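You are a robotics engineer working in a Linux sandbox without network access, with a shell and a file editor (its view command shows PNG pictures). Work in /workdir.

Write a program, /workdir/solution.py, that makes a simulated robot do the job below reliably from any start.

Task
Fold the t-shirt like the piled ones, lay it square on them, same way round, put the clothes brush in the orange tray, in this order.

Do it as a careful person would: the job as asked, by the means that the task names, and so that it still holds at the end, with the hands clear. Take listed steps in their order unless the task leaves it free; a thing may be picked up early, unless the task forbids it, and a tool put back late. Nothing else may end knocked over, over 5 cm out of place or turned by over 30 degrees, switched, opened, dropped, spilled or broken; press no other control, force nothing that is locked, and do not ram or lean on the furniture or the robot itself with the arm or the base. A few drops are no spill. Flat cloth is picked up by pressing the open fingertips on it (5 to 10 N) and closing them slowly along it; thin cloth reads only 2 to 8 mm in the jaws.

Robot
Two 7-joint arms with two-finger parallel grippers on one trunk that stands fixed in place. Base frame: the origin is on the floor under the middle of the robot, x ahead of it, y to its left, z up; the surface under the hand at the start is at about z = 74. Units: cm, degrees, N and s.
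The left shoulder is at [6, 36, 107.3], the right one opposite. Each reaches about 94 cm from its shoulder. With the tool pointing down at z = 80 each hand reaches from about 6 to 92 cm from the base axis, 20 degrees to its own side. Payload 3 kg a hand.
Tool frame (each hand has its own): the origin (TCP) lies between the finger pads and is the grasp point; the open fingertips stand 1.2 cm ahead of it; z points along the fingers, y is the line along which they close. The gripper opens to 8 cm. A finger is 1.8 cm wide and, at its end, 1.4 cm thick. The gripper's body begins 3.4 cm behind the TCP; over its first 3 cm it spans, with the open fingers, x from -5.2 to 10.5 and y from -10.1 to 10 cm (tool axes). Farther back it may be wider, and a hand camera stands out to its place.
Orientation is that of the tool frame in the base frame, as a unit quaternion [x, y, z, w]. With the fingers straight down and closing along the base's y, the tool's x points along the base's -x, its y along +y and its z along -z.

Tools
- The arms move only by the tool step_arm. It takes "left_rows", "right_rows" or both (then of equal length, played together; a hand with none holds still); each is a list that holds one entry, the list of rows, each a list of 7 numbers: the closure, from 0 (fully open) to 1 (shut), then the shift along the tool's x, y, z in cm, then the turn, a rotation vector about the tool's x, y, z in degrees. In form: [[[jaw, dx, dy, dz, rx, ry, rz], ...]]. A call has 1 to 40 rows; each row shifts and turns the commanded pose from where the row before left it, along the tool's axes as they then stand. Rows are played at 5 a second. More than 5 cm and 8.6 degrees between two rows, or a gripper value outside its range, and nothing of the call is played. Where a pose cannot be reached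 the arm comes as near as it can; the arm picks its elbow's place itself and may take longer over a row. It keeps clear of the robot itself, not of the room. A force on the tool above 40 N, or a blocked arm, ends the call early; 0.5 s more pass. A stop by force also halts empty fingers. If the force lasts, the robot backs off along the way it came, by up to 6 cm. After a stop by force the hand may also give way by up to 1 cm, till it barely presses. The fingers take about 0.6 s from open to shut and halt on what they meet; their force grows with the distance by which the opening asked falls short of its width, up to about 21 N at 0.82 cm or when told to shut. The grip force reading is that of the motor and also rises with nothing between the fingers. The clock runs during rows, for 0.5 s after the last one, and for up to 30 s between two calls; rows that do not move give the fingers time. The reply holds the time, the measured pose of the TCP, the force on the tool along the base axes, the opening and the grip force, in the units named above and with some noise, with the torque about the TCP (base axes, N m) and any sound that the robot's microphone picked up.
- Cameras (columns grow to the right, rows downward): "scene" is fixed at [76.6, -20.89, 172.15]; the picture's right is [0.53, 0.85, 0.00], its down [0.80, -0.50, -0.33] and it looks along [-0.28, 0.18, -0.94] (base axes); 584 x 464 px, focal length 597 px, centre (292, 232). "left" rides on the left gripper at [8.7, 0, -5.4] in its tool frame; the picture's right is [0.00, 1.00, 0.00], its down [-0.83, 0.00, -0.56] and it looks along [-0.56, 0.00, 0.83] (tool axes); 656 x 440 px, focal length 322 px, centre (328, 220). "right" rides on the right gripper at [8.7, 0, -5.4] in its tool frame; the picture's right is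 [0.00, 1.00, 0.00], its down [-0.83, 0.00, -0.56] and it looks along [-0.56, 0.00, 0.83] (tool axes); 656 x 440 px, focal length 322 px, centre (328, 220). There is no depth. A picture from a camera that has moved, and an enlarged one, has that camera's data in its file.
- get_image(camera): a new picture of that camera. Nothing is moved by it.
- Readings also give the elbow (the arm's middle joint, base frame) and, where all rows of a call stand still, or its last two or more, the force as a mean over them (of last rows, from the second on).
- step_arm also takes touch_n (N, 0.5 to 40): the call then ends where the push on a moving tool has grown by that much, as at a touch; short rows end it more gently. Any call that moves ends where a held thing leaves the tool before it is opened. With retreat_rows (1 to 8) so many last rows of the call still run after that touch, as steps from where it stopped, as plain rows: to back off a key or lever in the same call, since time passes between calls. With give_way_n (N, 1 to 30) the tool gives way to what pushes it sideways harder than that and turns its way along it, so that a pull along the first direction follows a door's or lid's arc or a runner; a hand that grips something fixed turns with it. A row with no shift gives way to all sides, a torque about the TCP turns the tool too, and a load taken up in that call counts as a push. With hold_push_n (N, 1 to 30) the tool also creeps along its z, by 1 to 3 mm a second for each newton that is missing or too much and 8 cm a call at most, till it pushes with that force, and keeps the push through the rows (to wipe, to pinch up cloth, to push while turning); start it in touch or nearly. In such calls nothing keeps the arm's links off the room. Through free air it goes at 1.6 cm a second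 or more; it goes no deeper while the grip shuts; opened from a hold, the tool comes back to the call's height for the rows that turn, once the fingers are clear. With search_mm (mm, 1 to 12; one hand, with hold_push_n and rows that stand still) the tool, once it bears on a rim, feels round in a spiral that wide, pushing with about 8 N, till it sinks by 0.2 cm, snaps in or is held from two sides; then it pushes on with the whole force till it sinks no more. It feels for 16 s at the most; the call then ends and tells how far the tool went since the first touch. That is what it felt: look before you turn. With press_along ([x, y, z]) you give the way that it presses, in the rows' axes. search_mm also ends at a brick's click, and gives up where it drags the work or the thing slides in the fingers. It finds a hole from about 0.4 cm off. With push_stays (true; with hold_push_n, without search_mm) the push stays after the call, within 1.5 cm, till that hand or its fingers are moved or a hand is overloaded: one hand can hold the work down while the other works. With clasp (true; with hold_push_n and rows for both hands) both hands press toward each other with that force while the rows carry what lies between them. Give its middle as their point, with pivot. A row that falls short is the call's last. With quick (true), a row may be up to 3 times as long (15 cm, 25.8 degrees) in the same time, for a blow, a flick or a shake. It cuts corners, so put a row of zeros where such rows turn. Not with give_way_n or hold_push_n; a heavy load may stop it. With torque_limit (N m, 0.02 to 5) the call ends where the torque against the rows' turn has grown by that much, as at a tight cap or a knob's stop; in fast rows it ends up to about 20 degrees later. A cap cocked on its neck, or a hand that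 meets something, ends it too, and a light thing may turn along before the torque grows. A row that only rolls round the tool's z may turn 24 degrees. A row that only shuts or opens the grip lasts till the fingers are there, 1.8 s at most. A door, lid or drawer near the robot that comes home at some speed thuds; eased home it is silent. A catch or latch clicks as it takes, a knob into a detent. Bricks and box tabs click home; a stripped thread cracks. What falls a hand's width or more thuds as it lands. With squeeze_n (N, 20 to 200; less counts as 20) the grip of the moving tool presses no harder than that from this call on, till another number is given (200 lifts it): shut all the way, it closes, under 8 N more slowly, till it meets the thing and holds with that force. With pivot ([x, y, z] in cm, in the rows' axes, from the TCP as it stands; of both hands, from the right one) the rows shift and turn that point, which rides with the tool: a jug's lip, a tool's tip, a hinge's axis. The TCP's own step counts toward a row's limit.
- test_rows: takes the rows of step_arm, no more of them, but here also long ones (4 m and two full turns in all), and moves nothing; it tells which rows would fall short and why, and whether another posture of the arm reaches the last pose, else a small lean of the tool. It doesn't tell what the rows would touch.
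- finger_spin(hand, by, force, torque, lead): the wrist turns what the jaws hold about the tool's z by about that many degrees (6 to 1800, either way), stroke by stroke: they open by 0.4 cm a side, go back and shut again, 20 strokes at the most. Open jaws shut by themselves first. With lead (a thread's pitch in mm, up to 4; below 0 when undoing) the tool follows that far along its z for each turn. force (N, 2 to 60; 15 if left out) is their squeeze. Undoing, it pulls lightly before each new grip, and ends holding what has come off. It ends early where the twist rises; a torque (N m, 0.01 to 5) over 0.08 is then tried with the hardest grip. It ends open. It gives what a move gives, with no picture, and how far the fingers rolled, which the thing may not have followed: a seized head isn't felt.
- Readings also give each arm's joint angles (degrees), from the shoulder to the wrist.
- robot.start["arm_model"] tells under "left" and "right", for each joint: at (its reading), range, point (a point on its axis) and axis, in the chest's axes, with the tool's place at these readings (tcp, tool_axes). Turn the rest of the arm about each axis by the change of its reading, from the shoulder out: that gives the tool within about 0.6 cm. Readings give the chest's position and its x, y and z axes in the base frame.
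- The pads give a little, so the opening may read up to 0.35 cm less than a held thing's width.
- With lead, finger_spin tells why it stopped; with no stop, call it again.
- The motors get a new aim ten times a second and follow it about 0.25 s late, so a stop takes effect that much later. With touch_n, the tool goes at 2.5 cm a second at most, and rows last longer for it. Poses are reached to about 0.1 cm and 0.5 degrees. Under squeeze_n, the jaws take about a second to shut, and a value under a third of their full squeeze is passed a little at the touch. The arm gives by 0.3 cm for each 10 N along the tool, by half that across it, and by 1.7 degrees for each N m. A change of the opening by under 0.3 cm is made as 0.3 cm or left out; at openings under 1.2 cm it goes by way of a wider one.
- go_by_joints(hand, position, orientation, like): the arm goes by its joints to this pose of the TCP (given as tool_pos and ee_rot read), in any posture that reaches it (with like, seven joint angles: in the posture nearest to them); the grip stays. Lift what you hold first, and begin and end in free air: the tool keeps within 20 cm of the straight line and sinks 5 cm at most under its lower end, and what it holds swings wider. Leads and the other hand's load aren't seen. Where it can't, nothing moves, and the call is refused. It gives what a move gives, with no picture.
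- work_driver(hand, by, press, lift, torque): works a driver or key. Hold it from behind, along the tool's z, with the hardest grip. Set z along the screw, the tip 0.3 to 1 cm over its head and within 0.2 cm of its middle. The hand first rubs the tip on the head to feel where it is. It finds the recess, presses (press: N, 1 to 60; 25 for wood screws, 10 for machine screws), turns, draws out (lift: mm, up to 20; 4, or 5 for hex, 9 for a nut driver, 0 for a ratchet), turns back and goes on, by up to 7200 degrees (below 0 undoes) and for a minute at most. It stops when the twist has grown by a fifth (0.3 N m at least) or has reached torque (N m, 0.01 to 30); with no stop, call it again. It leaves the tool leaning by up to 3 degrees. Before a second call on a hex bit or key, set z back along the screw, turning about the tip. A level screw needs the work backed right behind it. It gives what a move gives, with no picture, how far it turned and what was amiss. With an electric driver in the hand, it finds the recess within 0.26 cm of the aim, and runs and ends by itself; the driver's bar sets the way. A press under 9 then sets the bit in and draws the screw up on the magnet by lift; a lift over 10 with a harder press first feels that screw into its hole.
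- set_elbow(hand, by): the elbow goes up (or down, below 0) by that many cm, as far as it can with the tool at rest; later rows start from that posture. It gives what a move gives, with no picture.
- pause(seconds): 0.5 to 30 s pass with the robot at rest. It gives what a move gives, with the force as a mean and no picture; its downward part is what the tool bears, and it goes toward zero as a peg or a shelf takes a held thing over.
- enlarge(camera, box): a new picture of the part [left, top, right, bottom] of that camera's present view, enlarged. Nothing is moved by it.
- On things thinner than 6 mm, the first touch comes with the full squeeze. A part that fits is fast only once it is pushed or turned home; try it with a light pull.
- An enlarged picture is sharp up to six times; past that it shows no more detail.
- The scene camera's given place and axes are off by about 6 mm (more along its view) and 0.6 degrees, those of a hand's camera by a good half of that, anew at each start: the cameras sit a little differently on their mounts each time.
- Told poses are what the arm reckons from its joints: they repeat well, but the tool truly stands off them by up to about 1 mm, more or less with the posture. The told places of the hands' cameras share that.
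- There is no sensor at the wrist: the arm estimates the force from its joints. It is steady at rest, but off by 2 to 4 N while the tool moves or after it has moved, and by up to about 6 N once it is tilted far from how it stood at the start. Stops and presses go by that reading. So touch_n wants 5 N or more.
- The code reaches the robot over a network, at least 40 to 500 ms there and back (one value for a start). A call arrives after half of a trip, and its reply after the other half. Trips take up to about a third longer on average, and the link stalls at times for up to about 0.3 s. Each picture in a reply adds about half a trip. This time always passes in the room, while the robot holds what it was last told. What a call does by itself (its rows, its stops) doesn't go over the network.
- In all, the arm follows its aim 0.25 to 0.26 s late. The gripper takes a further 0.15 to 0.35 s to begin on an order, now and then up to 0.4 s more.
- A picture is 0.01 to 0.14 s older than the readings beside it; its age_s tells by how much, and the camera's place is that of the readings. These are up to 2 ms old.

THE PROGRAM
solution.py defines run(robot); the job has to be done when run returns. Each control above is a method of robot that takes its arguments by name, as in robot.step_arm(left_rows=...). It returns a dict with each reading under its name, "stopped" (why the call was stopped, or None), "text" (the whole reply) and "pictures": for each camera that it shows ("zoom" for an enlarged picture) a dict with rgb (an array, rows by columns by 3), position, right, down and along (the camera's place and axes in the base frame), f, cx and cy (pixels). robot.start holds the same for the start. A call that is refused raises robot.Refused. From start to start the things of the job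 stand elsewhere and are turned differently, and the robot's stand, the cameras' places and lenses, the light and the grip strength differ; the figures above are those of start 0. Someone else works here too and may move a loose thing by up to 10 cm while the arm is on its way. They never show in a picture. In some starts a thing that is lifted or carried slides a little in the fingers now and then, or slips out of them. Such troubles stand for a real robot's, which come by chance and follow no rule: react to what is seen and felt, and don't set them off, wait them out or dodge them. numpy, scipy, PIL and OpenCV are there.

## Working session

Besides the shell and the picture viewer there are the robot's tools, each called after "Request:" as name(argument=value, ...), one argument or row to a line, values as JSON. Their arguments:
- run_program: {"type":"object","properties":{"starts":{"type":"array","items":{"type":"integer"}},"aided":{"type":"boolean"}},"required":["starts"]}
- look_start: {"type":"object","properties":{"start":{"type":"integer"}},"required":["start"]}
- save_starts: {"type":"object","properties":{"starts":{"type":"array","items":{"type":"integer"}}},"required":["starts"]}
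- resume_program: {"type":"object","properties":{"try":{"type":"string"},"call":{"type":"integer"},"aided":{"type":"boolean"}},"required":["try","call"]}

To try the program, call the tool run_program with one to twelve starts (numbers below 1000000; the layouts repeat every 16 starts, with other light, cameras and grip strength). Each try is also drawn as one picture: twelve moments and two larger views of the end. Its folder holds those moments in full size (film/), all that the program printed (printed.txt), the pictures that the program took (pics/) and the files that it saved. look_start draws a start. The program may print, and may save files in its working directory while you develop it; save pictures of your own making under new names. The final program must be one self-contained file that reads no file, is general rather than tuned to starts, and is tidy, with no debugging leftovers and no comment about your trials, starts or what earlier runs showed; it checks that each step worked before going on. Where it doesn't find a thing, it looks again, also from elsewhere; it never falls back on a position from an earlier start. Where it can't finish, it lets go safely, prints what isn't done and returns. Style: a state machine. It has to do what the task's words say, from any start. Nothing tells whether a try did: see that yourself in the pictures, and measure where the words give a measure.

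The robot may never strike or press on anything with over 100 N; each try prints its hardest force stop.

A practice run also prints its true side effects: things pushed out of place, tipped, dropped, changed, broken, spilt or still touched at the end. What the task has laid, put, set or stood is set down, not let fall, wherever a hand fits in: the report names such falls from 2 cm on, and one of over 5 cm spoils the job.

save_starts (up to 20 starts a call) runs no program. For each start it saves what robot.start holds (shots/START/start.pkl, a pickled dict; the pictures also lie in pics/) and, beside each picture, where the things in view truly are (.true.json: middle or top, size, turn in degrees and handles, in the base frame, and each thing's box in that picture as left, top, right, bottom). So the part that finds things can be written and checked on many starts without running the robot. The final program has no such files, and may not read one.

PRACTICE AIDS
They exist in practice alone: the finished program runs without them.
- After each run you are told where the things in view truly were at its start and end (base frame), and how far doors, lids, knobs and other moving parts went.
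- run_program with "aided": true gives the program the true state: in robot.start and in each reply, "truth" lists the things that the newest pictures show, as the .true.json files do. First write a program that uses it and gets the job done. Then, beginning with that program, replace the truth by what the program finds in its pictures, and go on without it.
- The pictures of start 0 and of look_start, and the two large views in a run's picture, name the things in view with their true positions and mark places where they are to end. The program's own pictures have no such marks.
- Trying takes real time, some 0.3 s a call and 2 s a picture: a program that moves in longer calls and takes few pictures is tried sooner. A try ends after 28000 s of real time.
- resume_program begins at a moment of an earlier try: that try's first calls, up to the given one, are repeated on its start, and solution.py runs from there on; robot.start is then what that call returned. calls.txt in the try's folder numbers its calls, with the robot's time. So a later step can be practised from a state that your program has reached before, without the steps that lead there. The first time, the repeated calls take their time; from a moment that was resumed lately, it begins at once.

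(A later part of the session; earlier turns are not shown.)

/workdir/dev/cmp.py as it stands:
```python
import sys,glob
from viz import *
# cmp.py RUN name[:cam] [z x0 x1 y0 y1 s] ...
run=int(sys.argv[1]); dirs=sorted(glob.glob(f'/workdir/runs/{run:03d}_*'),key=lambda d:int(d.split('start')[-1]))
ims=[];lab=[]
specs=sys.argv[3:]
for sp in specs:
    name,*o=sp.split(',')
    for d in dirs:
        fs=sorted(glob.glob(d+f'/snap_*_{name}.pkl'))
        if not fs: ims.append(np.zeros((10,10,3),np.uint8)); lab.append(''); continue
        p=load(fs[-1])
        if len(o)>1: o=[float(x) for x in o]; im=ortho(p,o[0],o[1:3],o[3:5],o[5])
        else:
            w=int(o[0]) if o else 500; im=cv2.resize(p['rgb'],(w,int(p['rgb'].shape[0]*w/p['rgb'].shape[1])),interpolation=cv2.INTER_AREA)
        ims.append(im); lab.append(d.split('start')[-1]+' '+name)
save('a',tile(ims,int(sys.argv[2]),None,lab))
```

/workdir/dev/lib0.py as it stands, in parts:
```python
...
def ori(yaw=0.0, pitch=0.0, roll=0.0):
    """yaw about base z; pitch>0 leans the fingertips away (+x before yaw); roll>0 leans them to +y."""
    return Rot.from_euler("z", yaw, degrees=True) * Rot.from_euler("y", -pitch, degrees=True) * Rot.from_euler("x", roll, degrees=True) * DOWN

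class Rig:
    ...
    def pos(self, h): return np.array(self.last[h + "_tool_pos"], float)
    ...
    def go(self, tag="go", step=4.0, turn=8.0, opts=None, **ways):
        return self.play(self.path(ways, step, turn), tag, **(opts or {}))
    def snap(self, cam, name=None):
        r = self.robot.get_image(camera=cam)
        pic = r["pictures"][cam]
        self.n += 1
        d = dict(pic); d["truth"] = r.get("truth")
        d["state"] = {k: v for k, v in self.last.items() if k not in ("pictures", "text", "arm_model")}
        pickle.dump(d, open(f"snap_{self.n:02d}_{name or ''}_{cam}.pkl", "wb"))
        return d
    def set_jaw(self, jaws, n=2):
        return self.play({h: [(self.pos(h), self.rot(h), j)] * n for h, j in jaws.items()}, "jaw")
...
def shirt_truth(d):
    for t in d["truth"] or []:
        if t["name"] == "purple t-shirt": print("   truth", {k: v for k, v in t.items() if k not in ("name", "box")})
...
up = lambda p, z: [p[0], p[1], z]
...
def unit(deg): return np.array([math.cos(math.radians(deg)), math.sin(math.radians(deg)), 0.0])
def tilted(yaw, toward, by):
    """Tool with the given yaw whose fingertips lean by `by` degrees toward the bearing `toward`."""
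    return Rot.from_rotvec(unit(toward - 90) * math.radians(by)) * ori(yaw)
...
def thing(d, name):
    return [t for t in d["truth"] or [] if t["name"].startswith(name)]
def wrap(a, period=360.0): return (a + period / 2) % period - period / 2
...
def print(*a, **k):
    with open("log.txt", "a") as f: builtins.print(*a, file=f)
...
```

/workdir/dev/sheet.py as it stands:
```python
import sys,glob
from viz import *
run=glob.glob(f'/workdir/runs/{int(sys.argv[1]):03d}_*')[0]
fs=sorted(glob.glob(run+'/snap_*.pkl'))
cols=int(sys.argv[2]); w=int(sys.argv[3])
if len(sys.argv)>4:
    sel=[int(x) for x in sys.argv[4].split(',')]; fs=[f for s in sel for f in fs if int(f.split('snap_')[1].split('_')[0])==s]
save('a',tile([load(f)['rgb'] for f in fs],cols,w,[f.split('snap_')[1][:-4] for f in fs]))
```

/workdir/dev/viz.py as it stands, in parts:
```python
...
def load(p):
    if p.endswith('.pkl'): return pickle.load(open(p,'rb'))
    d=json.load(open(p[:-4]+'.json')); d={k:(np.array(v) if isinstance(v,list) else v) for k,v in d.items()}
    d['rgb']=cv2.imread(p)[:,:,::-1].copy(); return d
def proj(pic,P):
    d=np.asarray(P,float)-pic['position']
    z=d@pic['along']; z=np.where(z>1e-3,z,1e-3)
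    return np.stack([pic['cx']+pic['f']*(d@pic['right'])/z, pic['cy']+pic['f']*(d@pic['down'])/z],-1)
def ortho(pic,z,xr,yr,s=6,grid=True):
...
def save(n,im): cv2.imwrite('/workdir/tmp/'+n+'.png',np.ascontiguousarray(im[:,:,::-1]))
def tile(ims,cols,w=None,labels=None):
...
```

View /workdir/tmp/a.png

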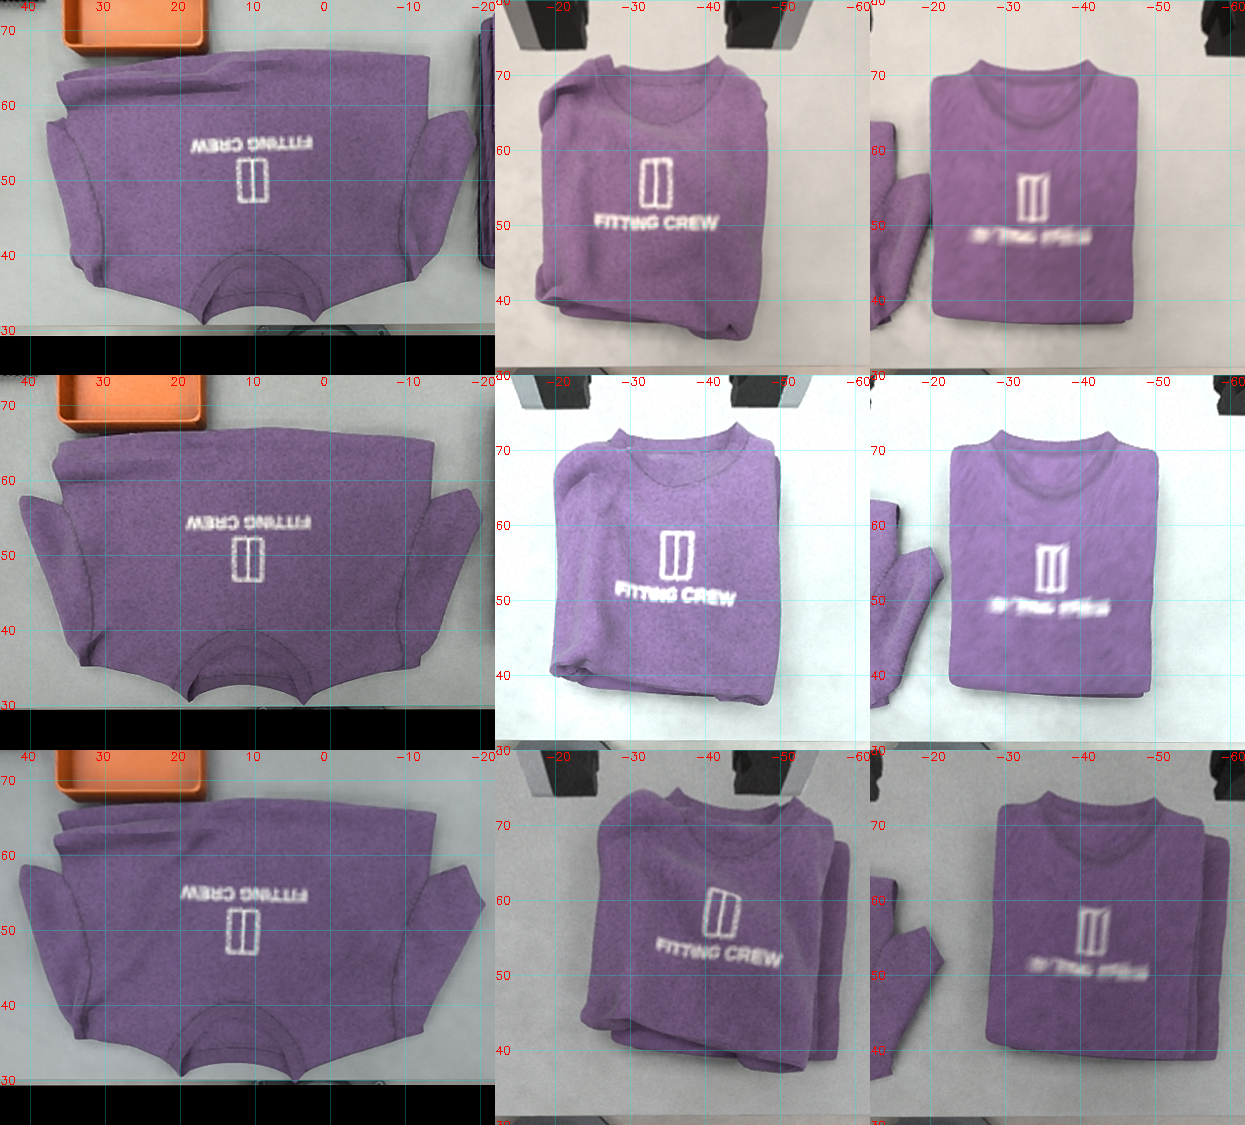

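```bash
cd /workdir; tail -14 runs/035_start185/calls.txt | tr '\n' ';'; tail -12 runs/035_start185/log.txt | cut -c1-200
cat >> dev/lib0.py <<'E'
def survey(g, C, t, name, side=True):
    a, m = unit(t), unit(t + 90)
    g.go(step=5, turn=8.5, left=[(up(g.pos("left"), 102), None), (C + 40 * m - 4 * a + [0, 0, 102], ori(0))], right=[(up(g.pos("right"), 104), None), (C - 3 * a + [0, 0, 108], ori(t + 20)), (C - 9 * a + [0, 0, 121], ori(t, -15))])
    d = g.snap("right", name); shirt_truth(d)
    if side:
        g.go(step=5, turn=8.5, left=[(C + 36 * m + [0, 0, 90], tilted(t - 90, t - 90, 35))])
        g.snap("left", name + "side")
    return d
E
cat > dev/e30.py <<'E'
def run(robot):
    g = Rig(robot)
    C, t = np.array([55.6, -35.8, 0]), -1.0
    a, m = unit(t), unit(t + 90)
    g.snap("left", "held"); g.snap("right", "held")
    L, R = g.pos("left"), g.pos("right")
    g.set_jaw({"left": 0.7, "right": 0.7}, 1)
    g.snap("left", "open"); g.snap("right", "open")
    g.go(step=1.5, left=[(L - a * 3 - m * 0.5, None), (L - a * 7 - m * 0.5, None), (L - 8 * a + 3 * m + [0, 0, 6], None)], right=[(R + a * 3 - m * 0.5, None), (R + a * 7 - m * 0.5, None), (R + 8 * a + 3 * m + [0, 0, 6], None)])
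    g.jaw = {"left": 0.0, "right": 0.0}
    survey(g, C, t, "end")
E
cat dev/lib0.py dev/e30.py > solution.py
```

```text
23 62.5 s step_arm;24 66.0 s step_arm;25 71.2 s step_arm;26 72.5 s pause;27 78.4 s step_arm;28 78.6 s get_image;29 78.8 s get_image;30 82.8 s step_arm;31 82.9 s get_image;32 85.7 s step_arm;33 87.7 s step_arm;34 92.4 s step_arm;35 92.5 s get_image;36 92.7 s get_image;(516s) [go] t=62.5 l:[62.7,-4.1,76.2] F=0.0 w=7.99 j=[15,56,25,84,-24,50,-198] r:[37.2,-4.0,76.2] F=-0.5 w=7.99 j=[48,24,-4,146,-18,7,117]
(581s) [straddle] t=66.0 l:[62.5,-4.2,75.4] F=6.2 w=0.47 j=[15,57,25,84,-24,48,-198] r:[38.4,-3.3,75.5] F=6.5 w=0.65 j=[48,26,-4,144,-17,6,117]
(828s) [go] t=71.2 l:[57.3,15.6,133.7] F=-1.9 w=0.45 j=[-4,4,26,75,2,100,-133] r:[57.3,-9.4,133.4] F=-0.4 w=0.63 j=[37,9,-13,69,6,102,-7]
(1076s) [go] t=78.4 l:[40.9,-45.1,107.0] F=1.1 w=0.45 j=[49,50,27,66,3,21,-12] r:[66.1,-47.0,107.8] F=-0.4 w=0.61 j=[12,13,-22,101,-6,70,-127]
   truth {'centre': [53.1, -45.5, 93.1], 'corners': [[73.4, -49.8, 103.8], [62.8, -35.5, 80.8], [36.1, -42.2, 82.7], [36.8, -50.2, 87.2]], 'top_z': 109.7, 'own_corners': [[68.2, -45.4, 103.3], [63.1, 
(1179s) [go] t=82.8 l:[41.0,-22.3,83.6] F=0.5 w=0.47 j=[20,47,39,118,2,-9,-28] r:[66.7,-22.8,83.4] F=-0.3 w=0.61 j=[36,43,-17,94,-26,66,-85]
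(1255s) [jaw] t=85.7 l:[41.8,-22.1,83.7] F=-0.3 w=3.24 j=[20,47,38,118,2,-9,-28] r:[66.2,-22.8,83.1] F=-1.4 w=3.19 j=[36,43,-16,95,-26,66,-85]
(1276s) [go] t=87.7 l:[40.8,-14.5,97.4] F=1.0 w=3.24 j=[-14,29,68,134,1,2,-25] r:[66.9,-14.8,97.6] F=-1.0 w=3.19 j=[39,37,-14,82,-25,85,-89]
(1280s) [go] t=92.4 l:[44.9,25.0,105.1] F=-0.4 w=3.24 j=[-119,32,137,145,-24,62,35] r:[46.0,-33.0,119.9] F=1.7 w=3.19 j=[30,-20,-21,117,-5,96,10]
   truth {'centre': [53.3, -34.6, 81.2], 'corners': [[71.1, -48.4, 80.4], [67.1, -20.6, 79.7], [40.2, -19.5, 82.4], [36.2, -46.7, 83.3]], 'top_z': 85.8, 'own_corners': [[68.3, -24.4, 80.5], [63.3, -37
   pile [55.6, -35.8, 78.9] -91.0 0
   pile [55.6, -35.5, 76.9] -91.0 0
```

Request:
resume_program(
  try="035_start185",
  call=31,
  aided=true,
)

```text
start 185: the program ran to its end; ended at 98 s after 10 calls; force stops 1, the hardest at 40 N; side effects: crew pile was pushed out of place; picture: runs/038_start185/film.png
truly, at the start (base frame, cm): purple t-shirt middle [56.8, -19.4, 75.1], its own corners (two of the hem, then the upper outer ends) [[55.0, -5.6, 77.4], [86.7, -15.1, 74.2], [47.6, 11.1, 74.1], [57.4, -52.8, 74.1]], the middle of its top edge [35.2, -25.2, 74.2], 53% lying open; clothes brush middle [55.2, 24.8, 75.8], turned 75.0 degrees; crew tray top [72.0, 25.0, 74.4], turned -90.0 degrees; orange tray middle [72.0, 25.0, 75.7], turned -90.0 degrees
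truly, at the end (base frame, cm): purple t-shirt middle [53.0, -34.7, 81.2], its own corners (two of the hem, then the upper outer ends) [[67.9, -24.4, 80.0], [63.3, -37.5, 80.0], [55.5, -35.4, 80.0], [58.5, -35.1, 80.4]], the middle of its top edge [71.6, -35.9, 80.0], 29% lying open; clothes brush middle [76.2, 44.1, 75.8], turned 90.0 degrees; crew tray top [72.0, 25.0, 74.4], turned -90.0 degrees; orange tray middle [72.0, 25.0, 75.7], turned -90.0 degrees; folded purple t-shirt middle [55.6, -35.8, 78.9], turned -91.0 degrees; folded purple t-shirt middle [55.6, -35.5, 76.9], turned -91.0 degrees; folded purple t-shirt middle [55.1, -36.8, 75.0], turned -93.0 degrees
```

```bash
cd /workdir/dev; ls ../runs | tail -2; cat ../runs/038*/log.txt | cut -c1-220; python3 sheet.py 38 3 430
```

```text
037_start9
038_start185
(534s) [jaw] t=86.1 l:[41.8,-22.1,83.7] F=1.6 w=2.45 j=[20,47,38,118,2,-9,-28] r:[66.3,-22.9,83.1] F=-0.5 w=2.38 j=[36,43,-16,95,-26,66,-85]
(560s) [go] t=89.5 l:[31.7,-19.2,89.6] F=-0.7 w=2.45 j=[17,32,47,136,4,-14,-21] r:[75.4,-19.7,90.0] F=-1.6 w=2.38 j=[31,55,-15,63,-23,83,-95]
(565s) [go] t=94.1 l:[52.3,4.4,101.8] F=0.7 w=7.99 j=[-72,-24,100,118,28,60,15] r:[46.6,-35.6,121.0] F=1.0 w=7.99 j=[25,-19,-21,115,-5,98,7]
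   truth {'centre': [53.0, -34.7, 81.2], 'corners': [[71.1, -48.4, 80.6], [67.0, -20.3, 80.3], [38.2, -21.1, 81.8], [36.1, -46.9, 83.2]], 'top_z': 85.2, 'own_corners': [[67.9, -24.4, 80.0], [63.3, -37.5, 80.0], [55.5, -3
(569s) [go] t=97.5 l:[56.3,0.1,90.1] F=0.5 w=7.99 j=[-112,-28,140,118,76,47,-116] r:[46.6,-35.6,121.0] F=0.9 w=7.99 j=[25,-19,-21,115,-5,98,7]
```

View /workdir/tmp/a.png

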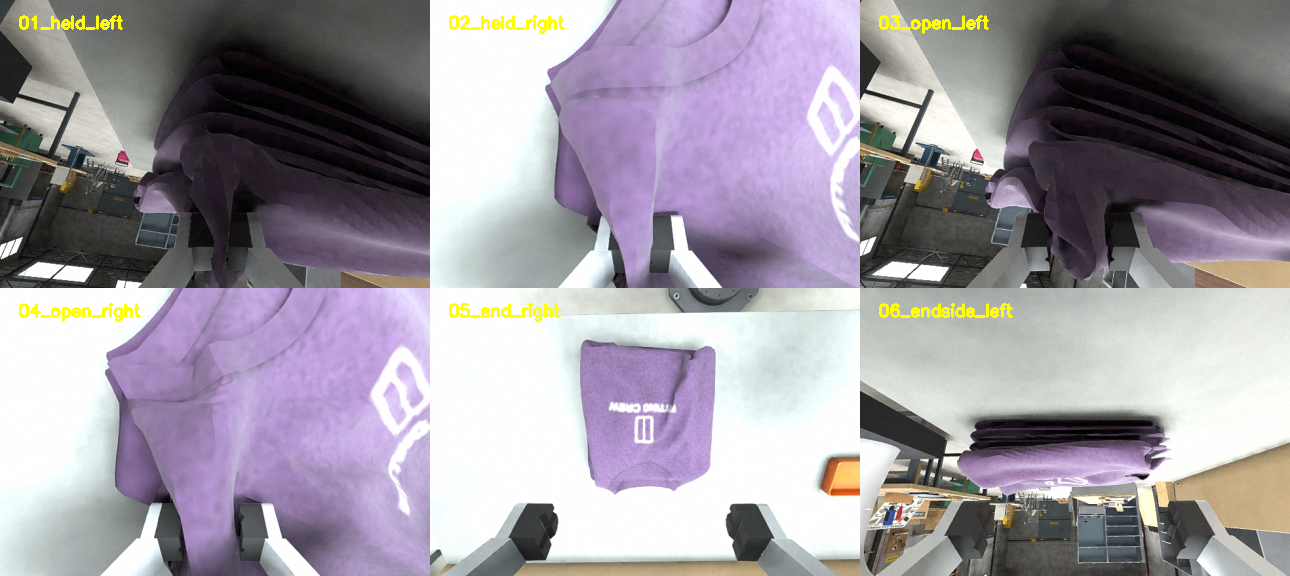

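```bash
cd /workdir/dev; cat > endview.py <<'E'
import sys
from viz import *
def endview(d,name='end',s=9):
    p=load(sorted(glob.glob(d+f'/snap_*_{name}_right.pkl'))[-1])
    b=[t for t in p['truth'] if t['name'].startswith('folded')]
    C=np.array(b[0]['centre'] if b else [55,-33,0]); t=np.radians(b[0]['yaw']+90 if b else 0)
    xr=(C[0]-24,C[0]+24); yr=(C[1]-20,C[1]+20)
    im=ortho(p,81.5,xr,yr,s,grid=False)
    im=np.clip(im.astype(float)*(150/np.median(im[im.shape[0]//3:2*im.shape[0]//3,im.shape[1]//3:2*im.shape[1]//3,2])),0,255).astype(np.uint8)
    a=np.array([np.cos(t),np.sin(t)]); m=np.array([-a[1],a[0]])
    P=[C[:2]+i*18.6*a+j*14.3*m for i,j in ((1,1),(1,-1),(-1,-1),(-1,1))]
    cv2.polylines(im,[np.array([[(yr[1]-y)*s,(xr[1]-x)*s] for x,y in P],np.int32)],True,(0,255,0),1)
    sh=[t for t in p['truth'] if t['name'].startswith('purple')][0]
    cv2.putText(im,f"{d.split('/')[-1]} top {sh['top_z']} mid {sh['centre'][2]}",(4,14),0,.45,(255,0,0),1)
    f=sorted(glob.glob(d+f'/snap_*_{name}side_left.pkl'))
    if f:
        q=load(f[-1]); w=im.shape[1]; us=np.linspace(-24,24,w); zs=np.arange(89,73,-48/w)
        U,Z=np.meshgrid(us,zs); Pw=np.dstack([C[0]+13*m[0]-U*a[0],C[1]+13*m[1]-U*a[1],Z])
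        uv=(proj(q,Pw)-.5).astype(np.float32); sd=cv2.remap(q['rgb'],uv[...,0],uv[...,1],cv2.INTER_CUBIC)
        sd=(255*(sd/255.)**0.7).astype(np.uint8)
        im=np.vstack([im,sd])
    return im
if __name__=='__main__':
    name=sys.argv[3] if len(sys.argv)>3 else 'end'
    ds=[d for r in sys.argv[1].split(',') for d in sorted(glob.glob(f'/workdir/runs/{int(r):03d}_*'),key=lambda d:int(d.split('start')[-1]))]
    cols=int(sys.argv[2])
    save('a',tile([endview(d,n,min(13,1300/cols/40)) for d in ds for n in name.split(',') if glob.glob(d+f'/snap_*_{n}_right.pkl')],cols))
E
python3 endview.py 38 2
```

```text
(no output)
```

View /workdir/tmp/a.png

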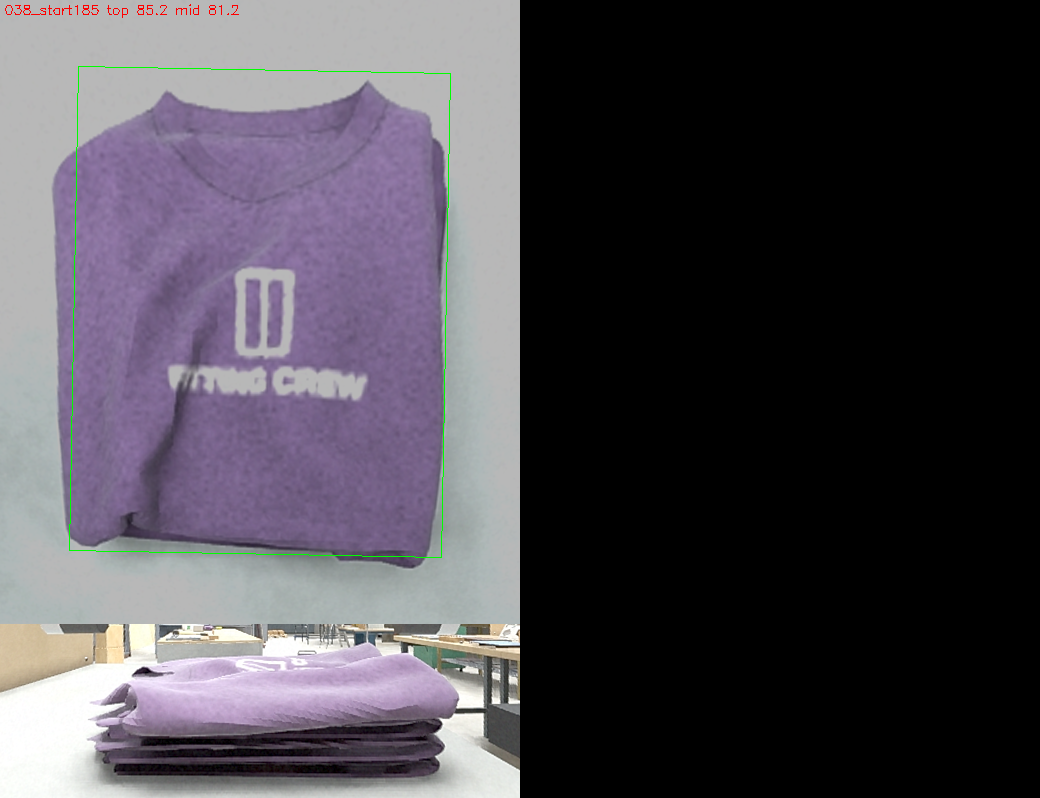

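```bash
cd /workdir; cat > dev/e31.py <<'E'
def run(robot):
    g = Rig(robot)
    C, t = np.array([55.6, -35.8, 0]), -1.0
    a, m = unit(t), unit(t + 90)
    L, R = g.pos("left"), g.pos("right")
    g.set_jaw({"left": 0.7, "right": 0.7}, 1)
    g.go(step=1.5, left=[(L - a * 3 + m * 0.5, None), (L - a * 7 + m * 0.5, None), (L - 8 * a + 3 * m + [0, 0, 6], None)], right=[(R + a * 3 + m * 0.5, None), (R + a * 7 + m * 0.5, None), (R + 8 * a + 3 * m + [0, 0, 6], None)])
    g.jaw = {"left": 0.0, "right": 0.0}
    g.go(step=5, turn=8.5, left=[([45, 0, 104], ori(-40))])
    survey(g, C, t, "end")
    g.jaw["right"] = 0.3
    q = ori(t + 90)
    for u, s in ((11, -11), (11, 0), (11, 11), (-11, -11), (-11, 0), (-11, 11)):
        p = C + u * m + s * a
        g.go(step=5, turn=8.5, right=[(up(p, 88), q)])
        g.go(step=2, right=[(up(p, 80.5), q)], opts=dict(touch_n=12))
        g.go(step=3, right=[(up(p, 88), q)])
    g.jaw["right"] = 0.0
    survey(g, C, t, "pat")
E
cat dev/lib0.py dev/e31.py > solution.py
```

```text
(no output)
```

Request:
resume_program(
  try="035_start185",
  call=31,
  aided=true,
)

```text
start 185: the program ran to its end; ended at 147 s after 29 calls; force stops 0; side effects: crew pile was pushed out of place; picture: runs/039_start185/film.png
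truly, at the start (base frame, cm): purple t-shirt middle [56.8, -19.4, 75.1], its own corners (two of the hem, then the upper outer ends) [[55.0, -5.6, 77.4], [86.7, -15.1, 74.2], [47.6, 11.1, 74.1], [57.4, -52.8, 74.1]], the middle of its top edge [35.2, -25.2, 74.2], 53% lying open; clothes brush middle [55.2, 24.8, 75.8], turned 75.0 degrees; crew tray top [72.0, 25.0, 74.4], turned -90.0 degrees; orange tray middle [72.0, 25.0, 75.7], turned -90.0 degrees
truly, at the end (base frame, cm): purple t-shirt middle [53.2, -34.9, 81.0], its own corners (two of the hem, then the upper outer ends) [[68.0, -25.4, 80.1], [63.3, -37.7, 80.0], [55.6, -35.4, 80.0], [58.4, -35.4, 80.3]], the middle of its top edge [71.9, -36.7, 80.0], 29% lying open; clothes brush middle [76.2, 44.1, 75.8], turned 90.0 degrees; crew tray top [72.0, 25.0, 74.4], turned -90.0 degrees; orange tray middle [72.0, 25.0, 75.7], turned -90.0 degrees; folded purple t-shirt middle [55.7, -35.9, 78.9], turned -92.0 degrees; folded purple t-shirt middle [55.7, -35.5, 76.9], turned -91.0 degrees; folded purple t-shirt middle [55.2, -36.8, 75.0], turned -93.0 degrees
```

```bash
cd /workdir/dev; grep -A1 STOP ../runs/039*/log.txt | grep go | sed 's/l:.*r:/r:/' | cut -c1-120; python3 endview.py 39 3 end,pat
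```

```text
(99s) [go] t=104.4 r:[44.8,-24.6,82.1] F=5.7 w=5.62 j=[46,10,-26,154,15,17,-83]
(133s) [go] t=110.3 r:[55.9,-24.9,82.1] F=3.3 w=5.6 j=[40,23,-25,134,22,26,-92]
(168s) [go] t=116.7 r:[66.8,-25.0,81.9] F=2.3 w=5.36 j=[33,36,-23,111,22,38,-93]
(240s) [go] t=124.5 r:[44.6,-46.7,82.0] F=5.8 w=5.56 j=[26,11,-37,155,22,18,-120]
(307s) [go] t=131.4 r:[55.5,-46.8,82.0] F=5.4 w=5.56 j=[24,24,-33,134,29,28,-122]
(346s) [go] t=137.7 r:[66.4,-47.0,81.8] F=4.0 w=5.6 j=[20,38,-31,111,31,39,-119]
```

View /workdir/tmp/a.png

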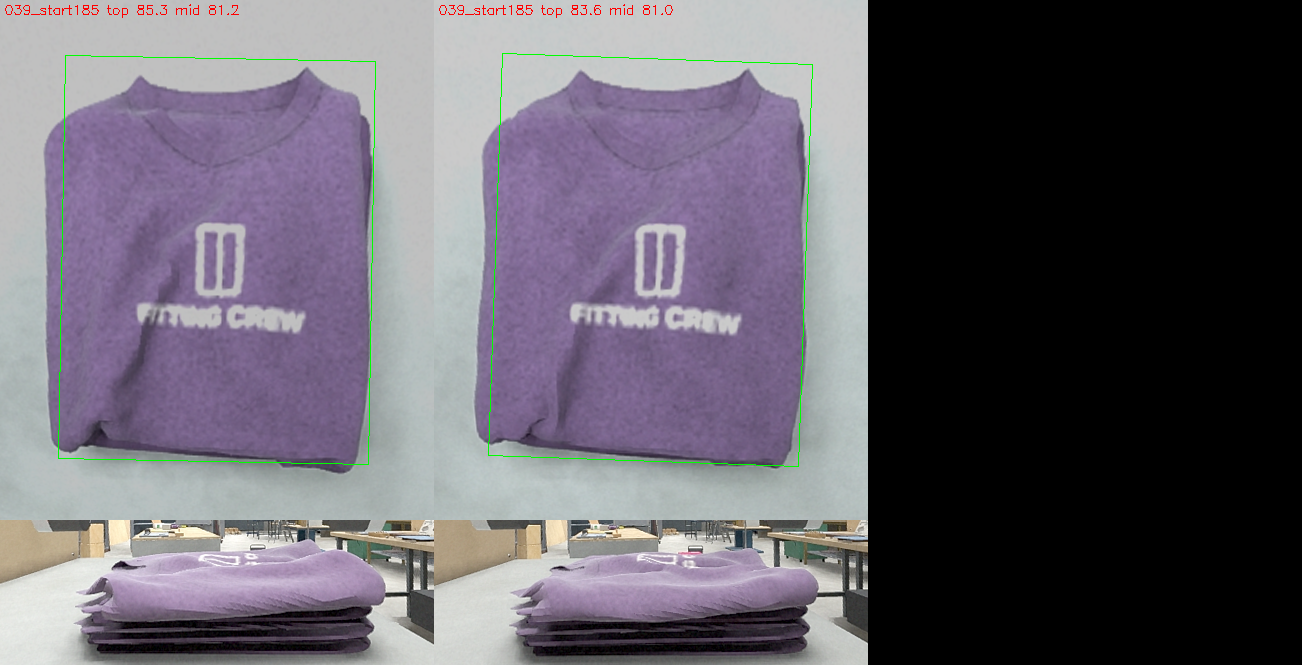

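```bash
cd /workdir; python3 - <<'E'
import json
for s in range(16):
    T={}
    import glob
    for f in glob.glob(f'shots/{s}/pics/*.true.json'):
        for t in json.load(open(f))['things']: T.setdefault(t['name'],t)
    b=T.get('clothes brush',{}); tr=T.get('orange tray',{}); sh=T.get('purple t-shirt',{})
    print(s,b.get('centre'),b.get('yaw'),b.get('size'),b.get('foot_top_z'),tr.get('centre'),tr.get('yaw'),sh.get('neck'),sorted(T)[:0])
E
cat > dev/e32.py <<'E'
def run(robot):
    g = Rig(robot)
    g.go(step=5, turn=8.5, left=[([52, 18, 118], ori(0, -15))], right=[([44, -30, 116], ori(0, -25))])
    b = thing(g.snap("left", "things"), "clothes brush"); g.snap("right", "shirt")
    if b:
        B = np.array(b[0]["centre"]); q = ori(wrap(b[0]["yaw"], 180))
        g.go(step=5, turn=8.5, left=[(up(B, 100), q), (up(B, 87), q)], right=[([48, -76, 118], ori(0, -20))])
        g.snap("left", "hover"); g.snap("right", "pile")
E
cat dev/lib0.py dev/e32.py > solution.py
```

```text
0 [58.6, 3.2, 75.8] 172.0 [11.0, 3.8, 3.6] [74.0, 77.6] [77.0, 10.0, 75.7] -90.0 [42.0, -39.3, 74.2] []
1 [41.1, 28.7, 75.8] 164.0 [11.0, 3.8, 3.6] [74.0, 77.6] [62.0, 25.0, 75.7] -90.0 [26.4, -23.4, 74.2] []
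2 [63.0, 28.0, 75.8] -25.0 [11.0, 3.8, 3.6] [74.0, 77.6] None None [40.2, -25.2, 74.2] []
3 [47.3, 12.5, 75.8] -86.0 [11.0, 3.8, 3.6] [74.0, 77.6] [77.0, 15.0, 75.7] -90.0 [41.5, -34.2, 74.2] []
4 [48.0, 19.1, 75.8] 22.0 [11.0, 3.8, 3.6] [74.0, 77.6] [72.0, 20.0, 75.7] -90.0 [33.6, -28.7, 74.2] []
5 [55.6, 33.0, 75.8] 79.0 [11.0, 3.8, 3.6] [74.0, 77.6] [67.0, 25.0, 75.7] -90.0 [30.2, -25.2, 74.2] []
6 [46.6, 9.2, 75.8] -176.0 [11.0, 3.8, 3.6] [74.0, 77.6] [72.0, 15.0, 75.7] -90.0 [35.2, -35.2, 74.2] []
7 [60.7, 17.6, 75.8] -176.0 [11.0, 3.8, 3.6] [74.0, 77.6] [77.0, 20.0, 75.7] -90.0 [40.2, -30.2, 74.2] []
8 [41.2, 13.8, 75.8] -49.0 [11.0, 3.8, 3.6] [74.0, 77.6] [72.0, 15.0, 75.7] -90.0 [33.9, -33.5, 74.2] []
9 [55.2, 24.8, 75.8] 75.0 [11.0, 3.8, 3.6] [74.0, 77.6] [72.0, 25.0, 75.7] -90.0 [35.2, -25.2, 74.2] []
10 [53.4, 28.4, 75.8] 71.0 [11.0, 3.8, 3.6] [74.0, 77.6] [67.0, 30.0, 75.7] -90.0 [30.2, -20.2, 74.2] []
11 [38.0, 24.7, 75.8] 9.0 [11.0, 3.8, 3.6] [74.0, 77.6] [62.0, 20.0, 75.7] -90.0 [25.2, -30.2, 74.2] []
12 [38.6, 11.5, 75.8] -23.0 [11.0, 3.8, 3.6] [74.0, 77.6] [67.0, 10.0, 75.7] -90.0 [30.2, -40.2, 74.2] []
13 [28.9, 25.3, 75.8] -168.0 [11.0, 3.8, 3.6] [74.0, 77.6] [62.0, 30.0, 75.7] -90.0 [25.2, -20.2, 74.2] []
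14 [47.9, 17.1, 75.8] -75.0 [11.0, 3.8, 3.6] [74.0, 77.6] [77.0, 20.0, 75.7] -90.0 [40.2, -30.2, 74.2] []
15 [56.6, 5.9, 75.8] -3.0 [11.0, 3.8, 3.6] [74.0, 77.6] [77.0, 15.0, 75.7] -90.0 [40.9, -33.5, 74.2] []
```

Request:
run_program(
  starts=[16,17,18,19,20,21,22,23],
  aided=true,
)

```text
start 16: the program ran to its end; ended at 6 s after 6 calls; force stops 0; side effects: none; picture: runs/040_start16/film.png
truly, at the start (base frame, cm): purple t-shirt middle [63.6, -33.6, 75.1], its own corners (two of the hem, then the upper outer ends) [[61.9, -19.8, 77.4], [93.6, -29.3, 74.2], [54.4, -3.1, 74.1], [64.2, -67.0, 74.1]], the middle of its top edge [42.0, -39.3, 74.2], 53% lying open; clothes brush middle [58.6, 3.2, 75.8], turned 172.0 degrees; crew tray top [77.0, 10.0, 74.4], turned -90.0 degrees; orange tray middle [77.0, 10.0, 75.7], turned -90.0 degrees
truly, at the end (base frame, cm): purple t-shirt middle [63.6, -33.6, 75.1], its own corners (two of the hem, then the upper outer ends) [[61.9, -19.8, 77.4], [93.6, -29.3, 74.2], [54.4, -3.1, 74.1], [64.2, -67.0, 74.1]], the middle of its top edge [42.0, -39.3, 74.2], 53% lying open; clothes brush middle [58.6, 3.2, 75.8], turned 172.0 degrees; crew tray top [77.0, 10.0, 74.4], turned -90.0 degrees; orange tray middle [77.0, 10.0, 75.7], turned -90.0 degrees; folded purple t-shirt middle [56.3, -85.7, 78.9], turned -82.0 degrees; folded purple t-shirt middle [56.3, -85.2, 76.9], turned -81.0 degrees; folded purple t-shirt middle [55.8, -85.8, 75.0], turned -83.0 degrees

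start 17: the program ran to its end; ended at 6 s after 6 calls; force stops 0; side effects: none; picture: runs/040_start17/film.png
truly, at the start (base frame, cm): purple t-shirt middle [48.0, -17.5, 75.1], its own corners (two of the hem, then the upper outer ends) [[46.2, -3.7, 77.4], [77.9, -13.1, 74.2], [38.7, 12.9, 74.1], [48.8, -50.9, 74.1]], the middle of its top edge [26.4, -23.4, 74.2], 53% lying open; clothes brush middle [41.1, 28.7, 75.8], turned 164.0 degrees; crew tray top [62.0, 25.0, 74.4], turned -90.0 degrees; orange tray middle [62.0, 25.0, 75.7], turned -90.0 degrees
truly, at the end (base frame, cm): purple t-shirt middle [48.0, -17.5, 75.1], its own corners (two of the hem, then the upper outer ends) [[46.2, -3.7, 77.4], [77.9, -13.1, 74.2], [38.7, 12.9, 74.1], [48.8, -50.9, 74.1]], the middle of its top edge [26.4, -23.4, 74.2], 53% lying open; clothes brush middle [41.1, 28.7, 75.8], turned 164.0 degrees; crew tray top [62.0, 25.0, 74.4], turned -90.0 degrees; orange tray middle [62.0, 25.0, 75.7], turned -90.0 degrees; folded purple t-shirt middle [48.8, -72.3, 78.9], turned -78.0 degrees; folded purple t-shirt middle [48.7, -71.7, 76.9], turned -77.0 degrees

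start 18: the program ran to its end; ended at 7 s after 6 calls; force stops 0; side effects: none; picture: runs/040_start18/film.png
truly, at the start (base frame, cm): purple t-shirt middle [61.8, -19.4, 75.1], its own corners (two of the hem, then the upper outer ends) [[60.0, -5.6, 77.4], [91.7, -15.1, 74.2], [52.6, 11.1, 74.1], [62.4, -52.8, 74.1]], the middle of its top edge [40.2, -25.2, 74.2], 53% lying open; clothes brush middle [63.0, 28.0, 75.8], turned -25.0 degrees; crew tray top [77.0, 25.0, 74.4], turned -90.0 degrees; orange tray middle [77.0, 25.0, 75.7], turned -90.0 degrees
truly, at the end (base frame, cm): purple t-shirt middle [61.8, -19.4, 75.1], its own corners (two of the hem, then the upper outer ends) [[60.0, -5.6, 77.4], [91.7, -15.1, 74.2], [52.6, 11.1, 74.1], [62.4, -52.8, 74.1]], the middle of its top edge [40.2, -25.2, 74.2], 53% lying open; clothes brush middle [63.0, 28.0, 75.8], turned -25.0 degrees; crew tray top [77.0, 25.0, 74.4], turned -90.0 degrees; orange tray middle [77.0, 25.0, 75.7], turned -90.0 degrees; folded purple t-shirt middle [58.9, -72.9, 78.9], turned -88.0 degrees; folded purple t-shirt middle [58.9, -72.3, 76.9], turned -87.0 degrees; folded purple t-shirt middle [58.4, -72.9, 75.0], turned -90.0 degrees

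start 19: the program ran to its end; ended at 7 s after 6 calls; force stops 0; side effects: none; picture: runs/040_start19/film.png
truly, at the start (base frame, cm): purple t-shirt middle [63.1, -28.2, 75.1], its own corners (two of the hem, then the upper outer ends) [[61.2, -14.4, 77.4], [93.0, -23.7, 74.2], [53.7, 2.2, 74.1], [64.0, -61.6, 74.1]], the middle of its top edge [41.5, -34.2, 74.2], 53% lying open; clothes brush middle [47.3, 12.5, 75.8], turned -86.0 degrees; crew tray top [77.0, 15.0, 74.4], turned -90.0 degrees; orange tray middle [77.0, 15.0, 75.7], turned -90.0 degrees
truly, at the end (base frame, cm): purple t-shirt middle [63.1, -28.2, 75.1], its own corners (two of the hem, then the upper outer ends) [[61.2, -14.4, 77.4], [93.0, -23.7, 74.2], [53.7, 2.2, 74.1], [64.0, -61.6, 74.1]], the middle of its top edge [41.5, -34.2, 74.2], 53% lying open; clothes brush middle [47.3, 12.5, 75.8], turned -86.0 degrees; crew tray top [77.0, 15.0, 74.4], turned -90.0 degrees; orange tray middle [77.0, 15.0, 75.7], turned -90.0 degrees; folded purple t-shirt middle [57.0, -80.9, 78.9], turned -97.0 degrees; folded purple t-shirt middle [57.1, -80.3, 76.9], turned -96.0 degrees; folded purple t-shirt middle [56.5, -80.9, 75.0], turned -99.0 degrees

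start 20: the program ran to its end; ended at 5 s after 6 calls; force stops 0; side effects: none; picture: runs/040_start20/film.png
truly, at the start (base frame, cm): purple t-shirt middle [55.3, -23.1, 75.1], its own corners (two of the hem, then the upper outer ends) [[53.7, -9.2, 77.4], [85.3, -19.0, 74.2], [46.4, 7.5, 74.1], [55.7, -56.5, 74.1]], the middle of its top edge [33.6, -28.7, 74.2], 53% lying open; clothes brush middle [48.0, 19.1, 75.8], turned 22.0 degrees; crew tray top [72.0, 20.0, 74.4], turned -90.0 degrees; orange tray middle [72.0, 20.0, 75.7], turned -90.0 degrees
truly, at the end (base frame, cm): purple t-shirt middle [55.3, -23.1, 75.1], its own corners (two of the hem, then the upper outer ends) [[53.7, -9.2, 77.4], [85.3, -19.0, 74.2], [46.4, 7.5, 74.1], [55.7, -56.5, 74.1]], the middle of its top edge [33.6, -28.7, 74.2], 53% lying open; clothes brush middle [48.0, 19.1, 75.8], turned 22.0 degrees; crew tray top [72.0, 20.0, 74.4], turned -90.0 degrees; orange tray middle [72.0, 20.0, 75.7], turned -90.0 degrees; folded purple t-shirt middle [54.1, -77.3, 78.9], turned -89.0 degrees; folded purple t-shirt middle [54.2, -76.7, 76.9], turned -88.0 degrees; folded purple t-shirt middle [53.7, -77.3, 75.0], turned -90.0 degrees

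start 21: the program ran to its end; ended at 9 s after 6 calls; force stops 0; side effects: none; picture: runs/040_start21/film.png
truly, at the start (base frame, cm): purple t-shirt middle [51.8, -19.4, 75.1], its own corners (two of the hem, then the upper outer ends) [[50.0, -5.6, 77.4], [81.7, -15.1, 74.2], [42.6, 11.1, 74.1], [52.4, -52.8, 74.1]], the middle of its top edge [30.2, -25.2, 74.2], 53% lying open; clothes brush middle [55.6, 33.0, 75.8], turned 79.0 degrees; crew tray top [67.0, 25.0, 74.4], turned -90.0 degrees; orange tray middle [67.0, 25.0, 75.7], turned -90.0 degrees
truly, at the end (base frame, cm): purple t-shirt middle [51.8, -19.4, 75.1], its own corners (two of the hem, then the upper outer ends) [[50.0, -5.6, 77.4], [81.7, -15.1, 74.2], [42.6, 11.1, 74.1], [52.4, -52.8, 74.1]], the middle of its top edge [30.2, -25.2, 74.2], 53% lying open; clothes brush middle [55.6, 33.0, 75.8], turned 79.0 degrees; crew tray top [67.0, 25.0, 74.4], turned -90.0 degrees; orange tray middle [67.0, 25.0, 75.7], turned -90.0 degrees; folded purple t-shirt middle [45.6, -70.1, 78.9], turned -94.0 degrees; folded purple t-shirt middle [45.7, -69.5, 76.9], turned -93.0 degrees; folded purple t-shirt middle [45.1, -70.1, 75.0], turned -95.0 degrees

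start 22: the program ran to its end; ended at 7 s after 6 calls; force stops 0; side effects: none; picture: runs/040_start22/film.png
truly, at the start (base frame, cm): purple t-shirt middle [56.8, -29.4, 75.1], its own corners (two of the hem, then the upper outer ends) [[55.0, -15.6, 77.4], [86.7, -25.1, 74.2], [47.6, 1.1, 74.1], [57.4, -62.8, 74.1]], the middle of its top edge [35.2, -35.2, 74.2], 53% lying open; clothes brush middle [46.6, 9.2, 75.8], turned -176.0 degrees; crew tray top [72.0, 15.0, 74.4], turned -90.0 degrees; orange tray middle [72.0, 15.0, 75.7], turned -90.0 degrees
truly, at the end (base frame, cm): purple t-shirt middle [56.8, -29.4, 75.1], its own corners (two of the hem, then the upper outer ends) [[55.0, -15.6, 77.4], [86.7, -25.1, 74.2], [47.6, 1.1, 74.1], [57.4, -62.8, 74.1]], the middle of its top edge [35.2, -35.2, 74.2], 53% lying open; clothes brush middle [46.6, 9.2, 75.8], turned -176.0 degrees; crew tray top [72.0, 15.0, 74.4], turned -90.0 degrees; orange tray middle [72.0, 15.0, 75.7], turned -90.0 degrees; folded purple t-shirt middle [56.7, -78.1, 78.9], turned -89.0 degrees; folded purple t-shirt middle [56.8, -77.6, 76.9], turned -87.0 degrees; folded purple t-shirt middle [56.3, -78.2, 75.0], turned -90.0 degrees

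start 23: the program ran to its end; ended at 7 s after 6 calls; force stops 0; side effects: none; picture: runs/040_start23/film.png
truly, at the start (base frame, cm): purple t-shirt middle [61.8, -24.4, 75.1], its own corners (two of the hem, then the upper outer ends) [[60.0, -10.6, 77.4], [91.7, -20.1, 74.2], [52.6, 6.1, 74.1], [62.4, -57.8, 74.1]], the middle of its top edge [40.2, -30.2, 74.2], 53% lying open; clothes brush middle [60.7, 17.6, 75.8], turned -176.0 degrees; crew tray top [77.0, 20.0, 74.4], turned -90.0 degrees; orange tray middle [77.0, 20.0, 75.7], turned -90.0 degrees
truly, at the end (base frame, cm): purple t-shirt middle [61.8, -24.4, 75.1], its own corners (two of the hem, then the upper outer ends) [[60.0, -10.6, 77.4], [91.7, -20.1, 74.2], [52.6, 6.1, 74.1], [62.4, -57.8, 74.1]], the middle of its top edge [40.2, -30.2, 74.2], 53% lying open; clothes brush middle [60.7, 17.6, 75.8], turned -176.0 degrees; crew tray top [77.0, 20.0, 74.4], turned -90.0 degrees; orange tray middle [77.0, 20.0, 75.7], turned -90.0 degrees; folded purple t-shirt middle [64.8, -75.8, 78.9], turned -95.0 degrees; folded purple t-shirt middle [65.0, -75.3, 76.9], turned -94.0 degrees
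```

```bash
cd /workdir/dev; python3 cmp.py 40 4 things_left,328 shirt_right,328 hover_left,328; python3 -c "
import cv2; im=cv2.imread('/workdir/tmp/a.png'); print(im.shape)"
```

```text
(1320, 1312, 3)
```

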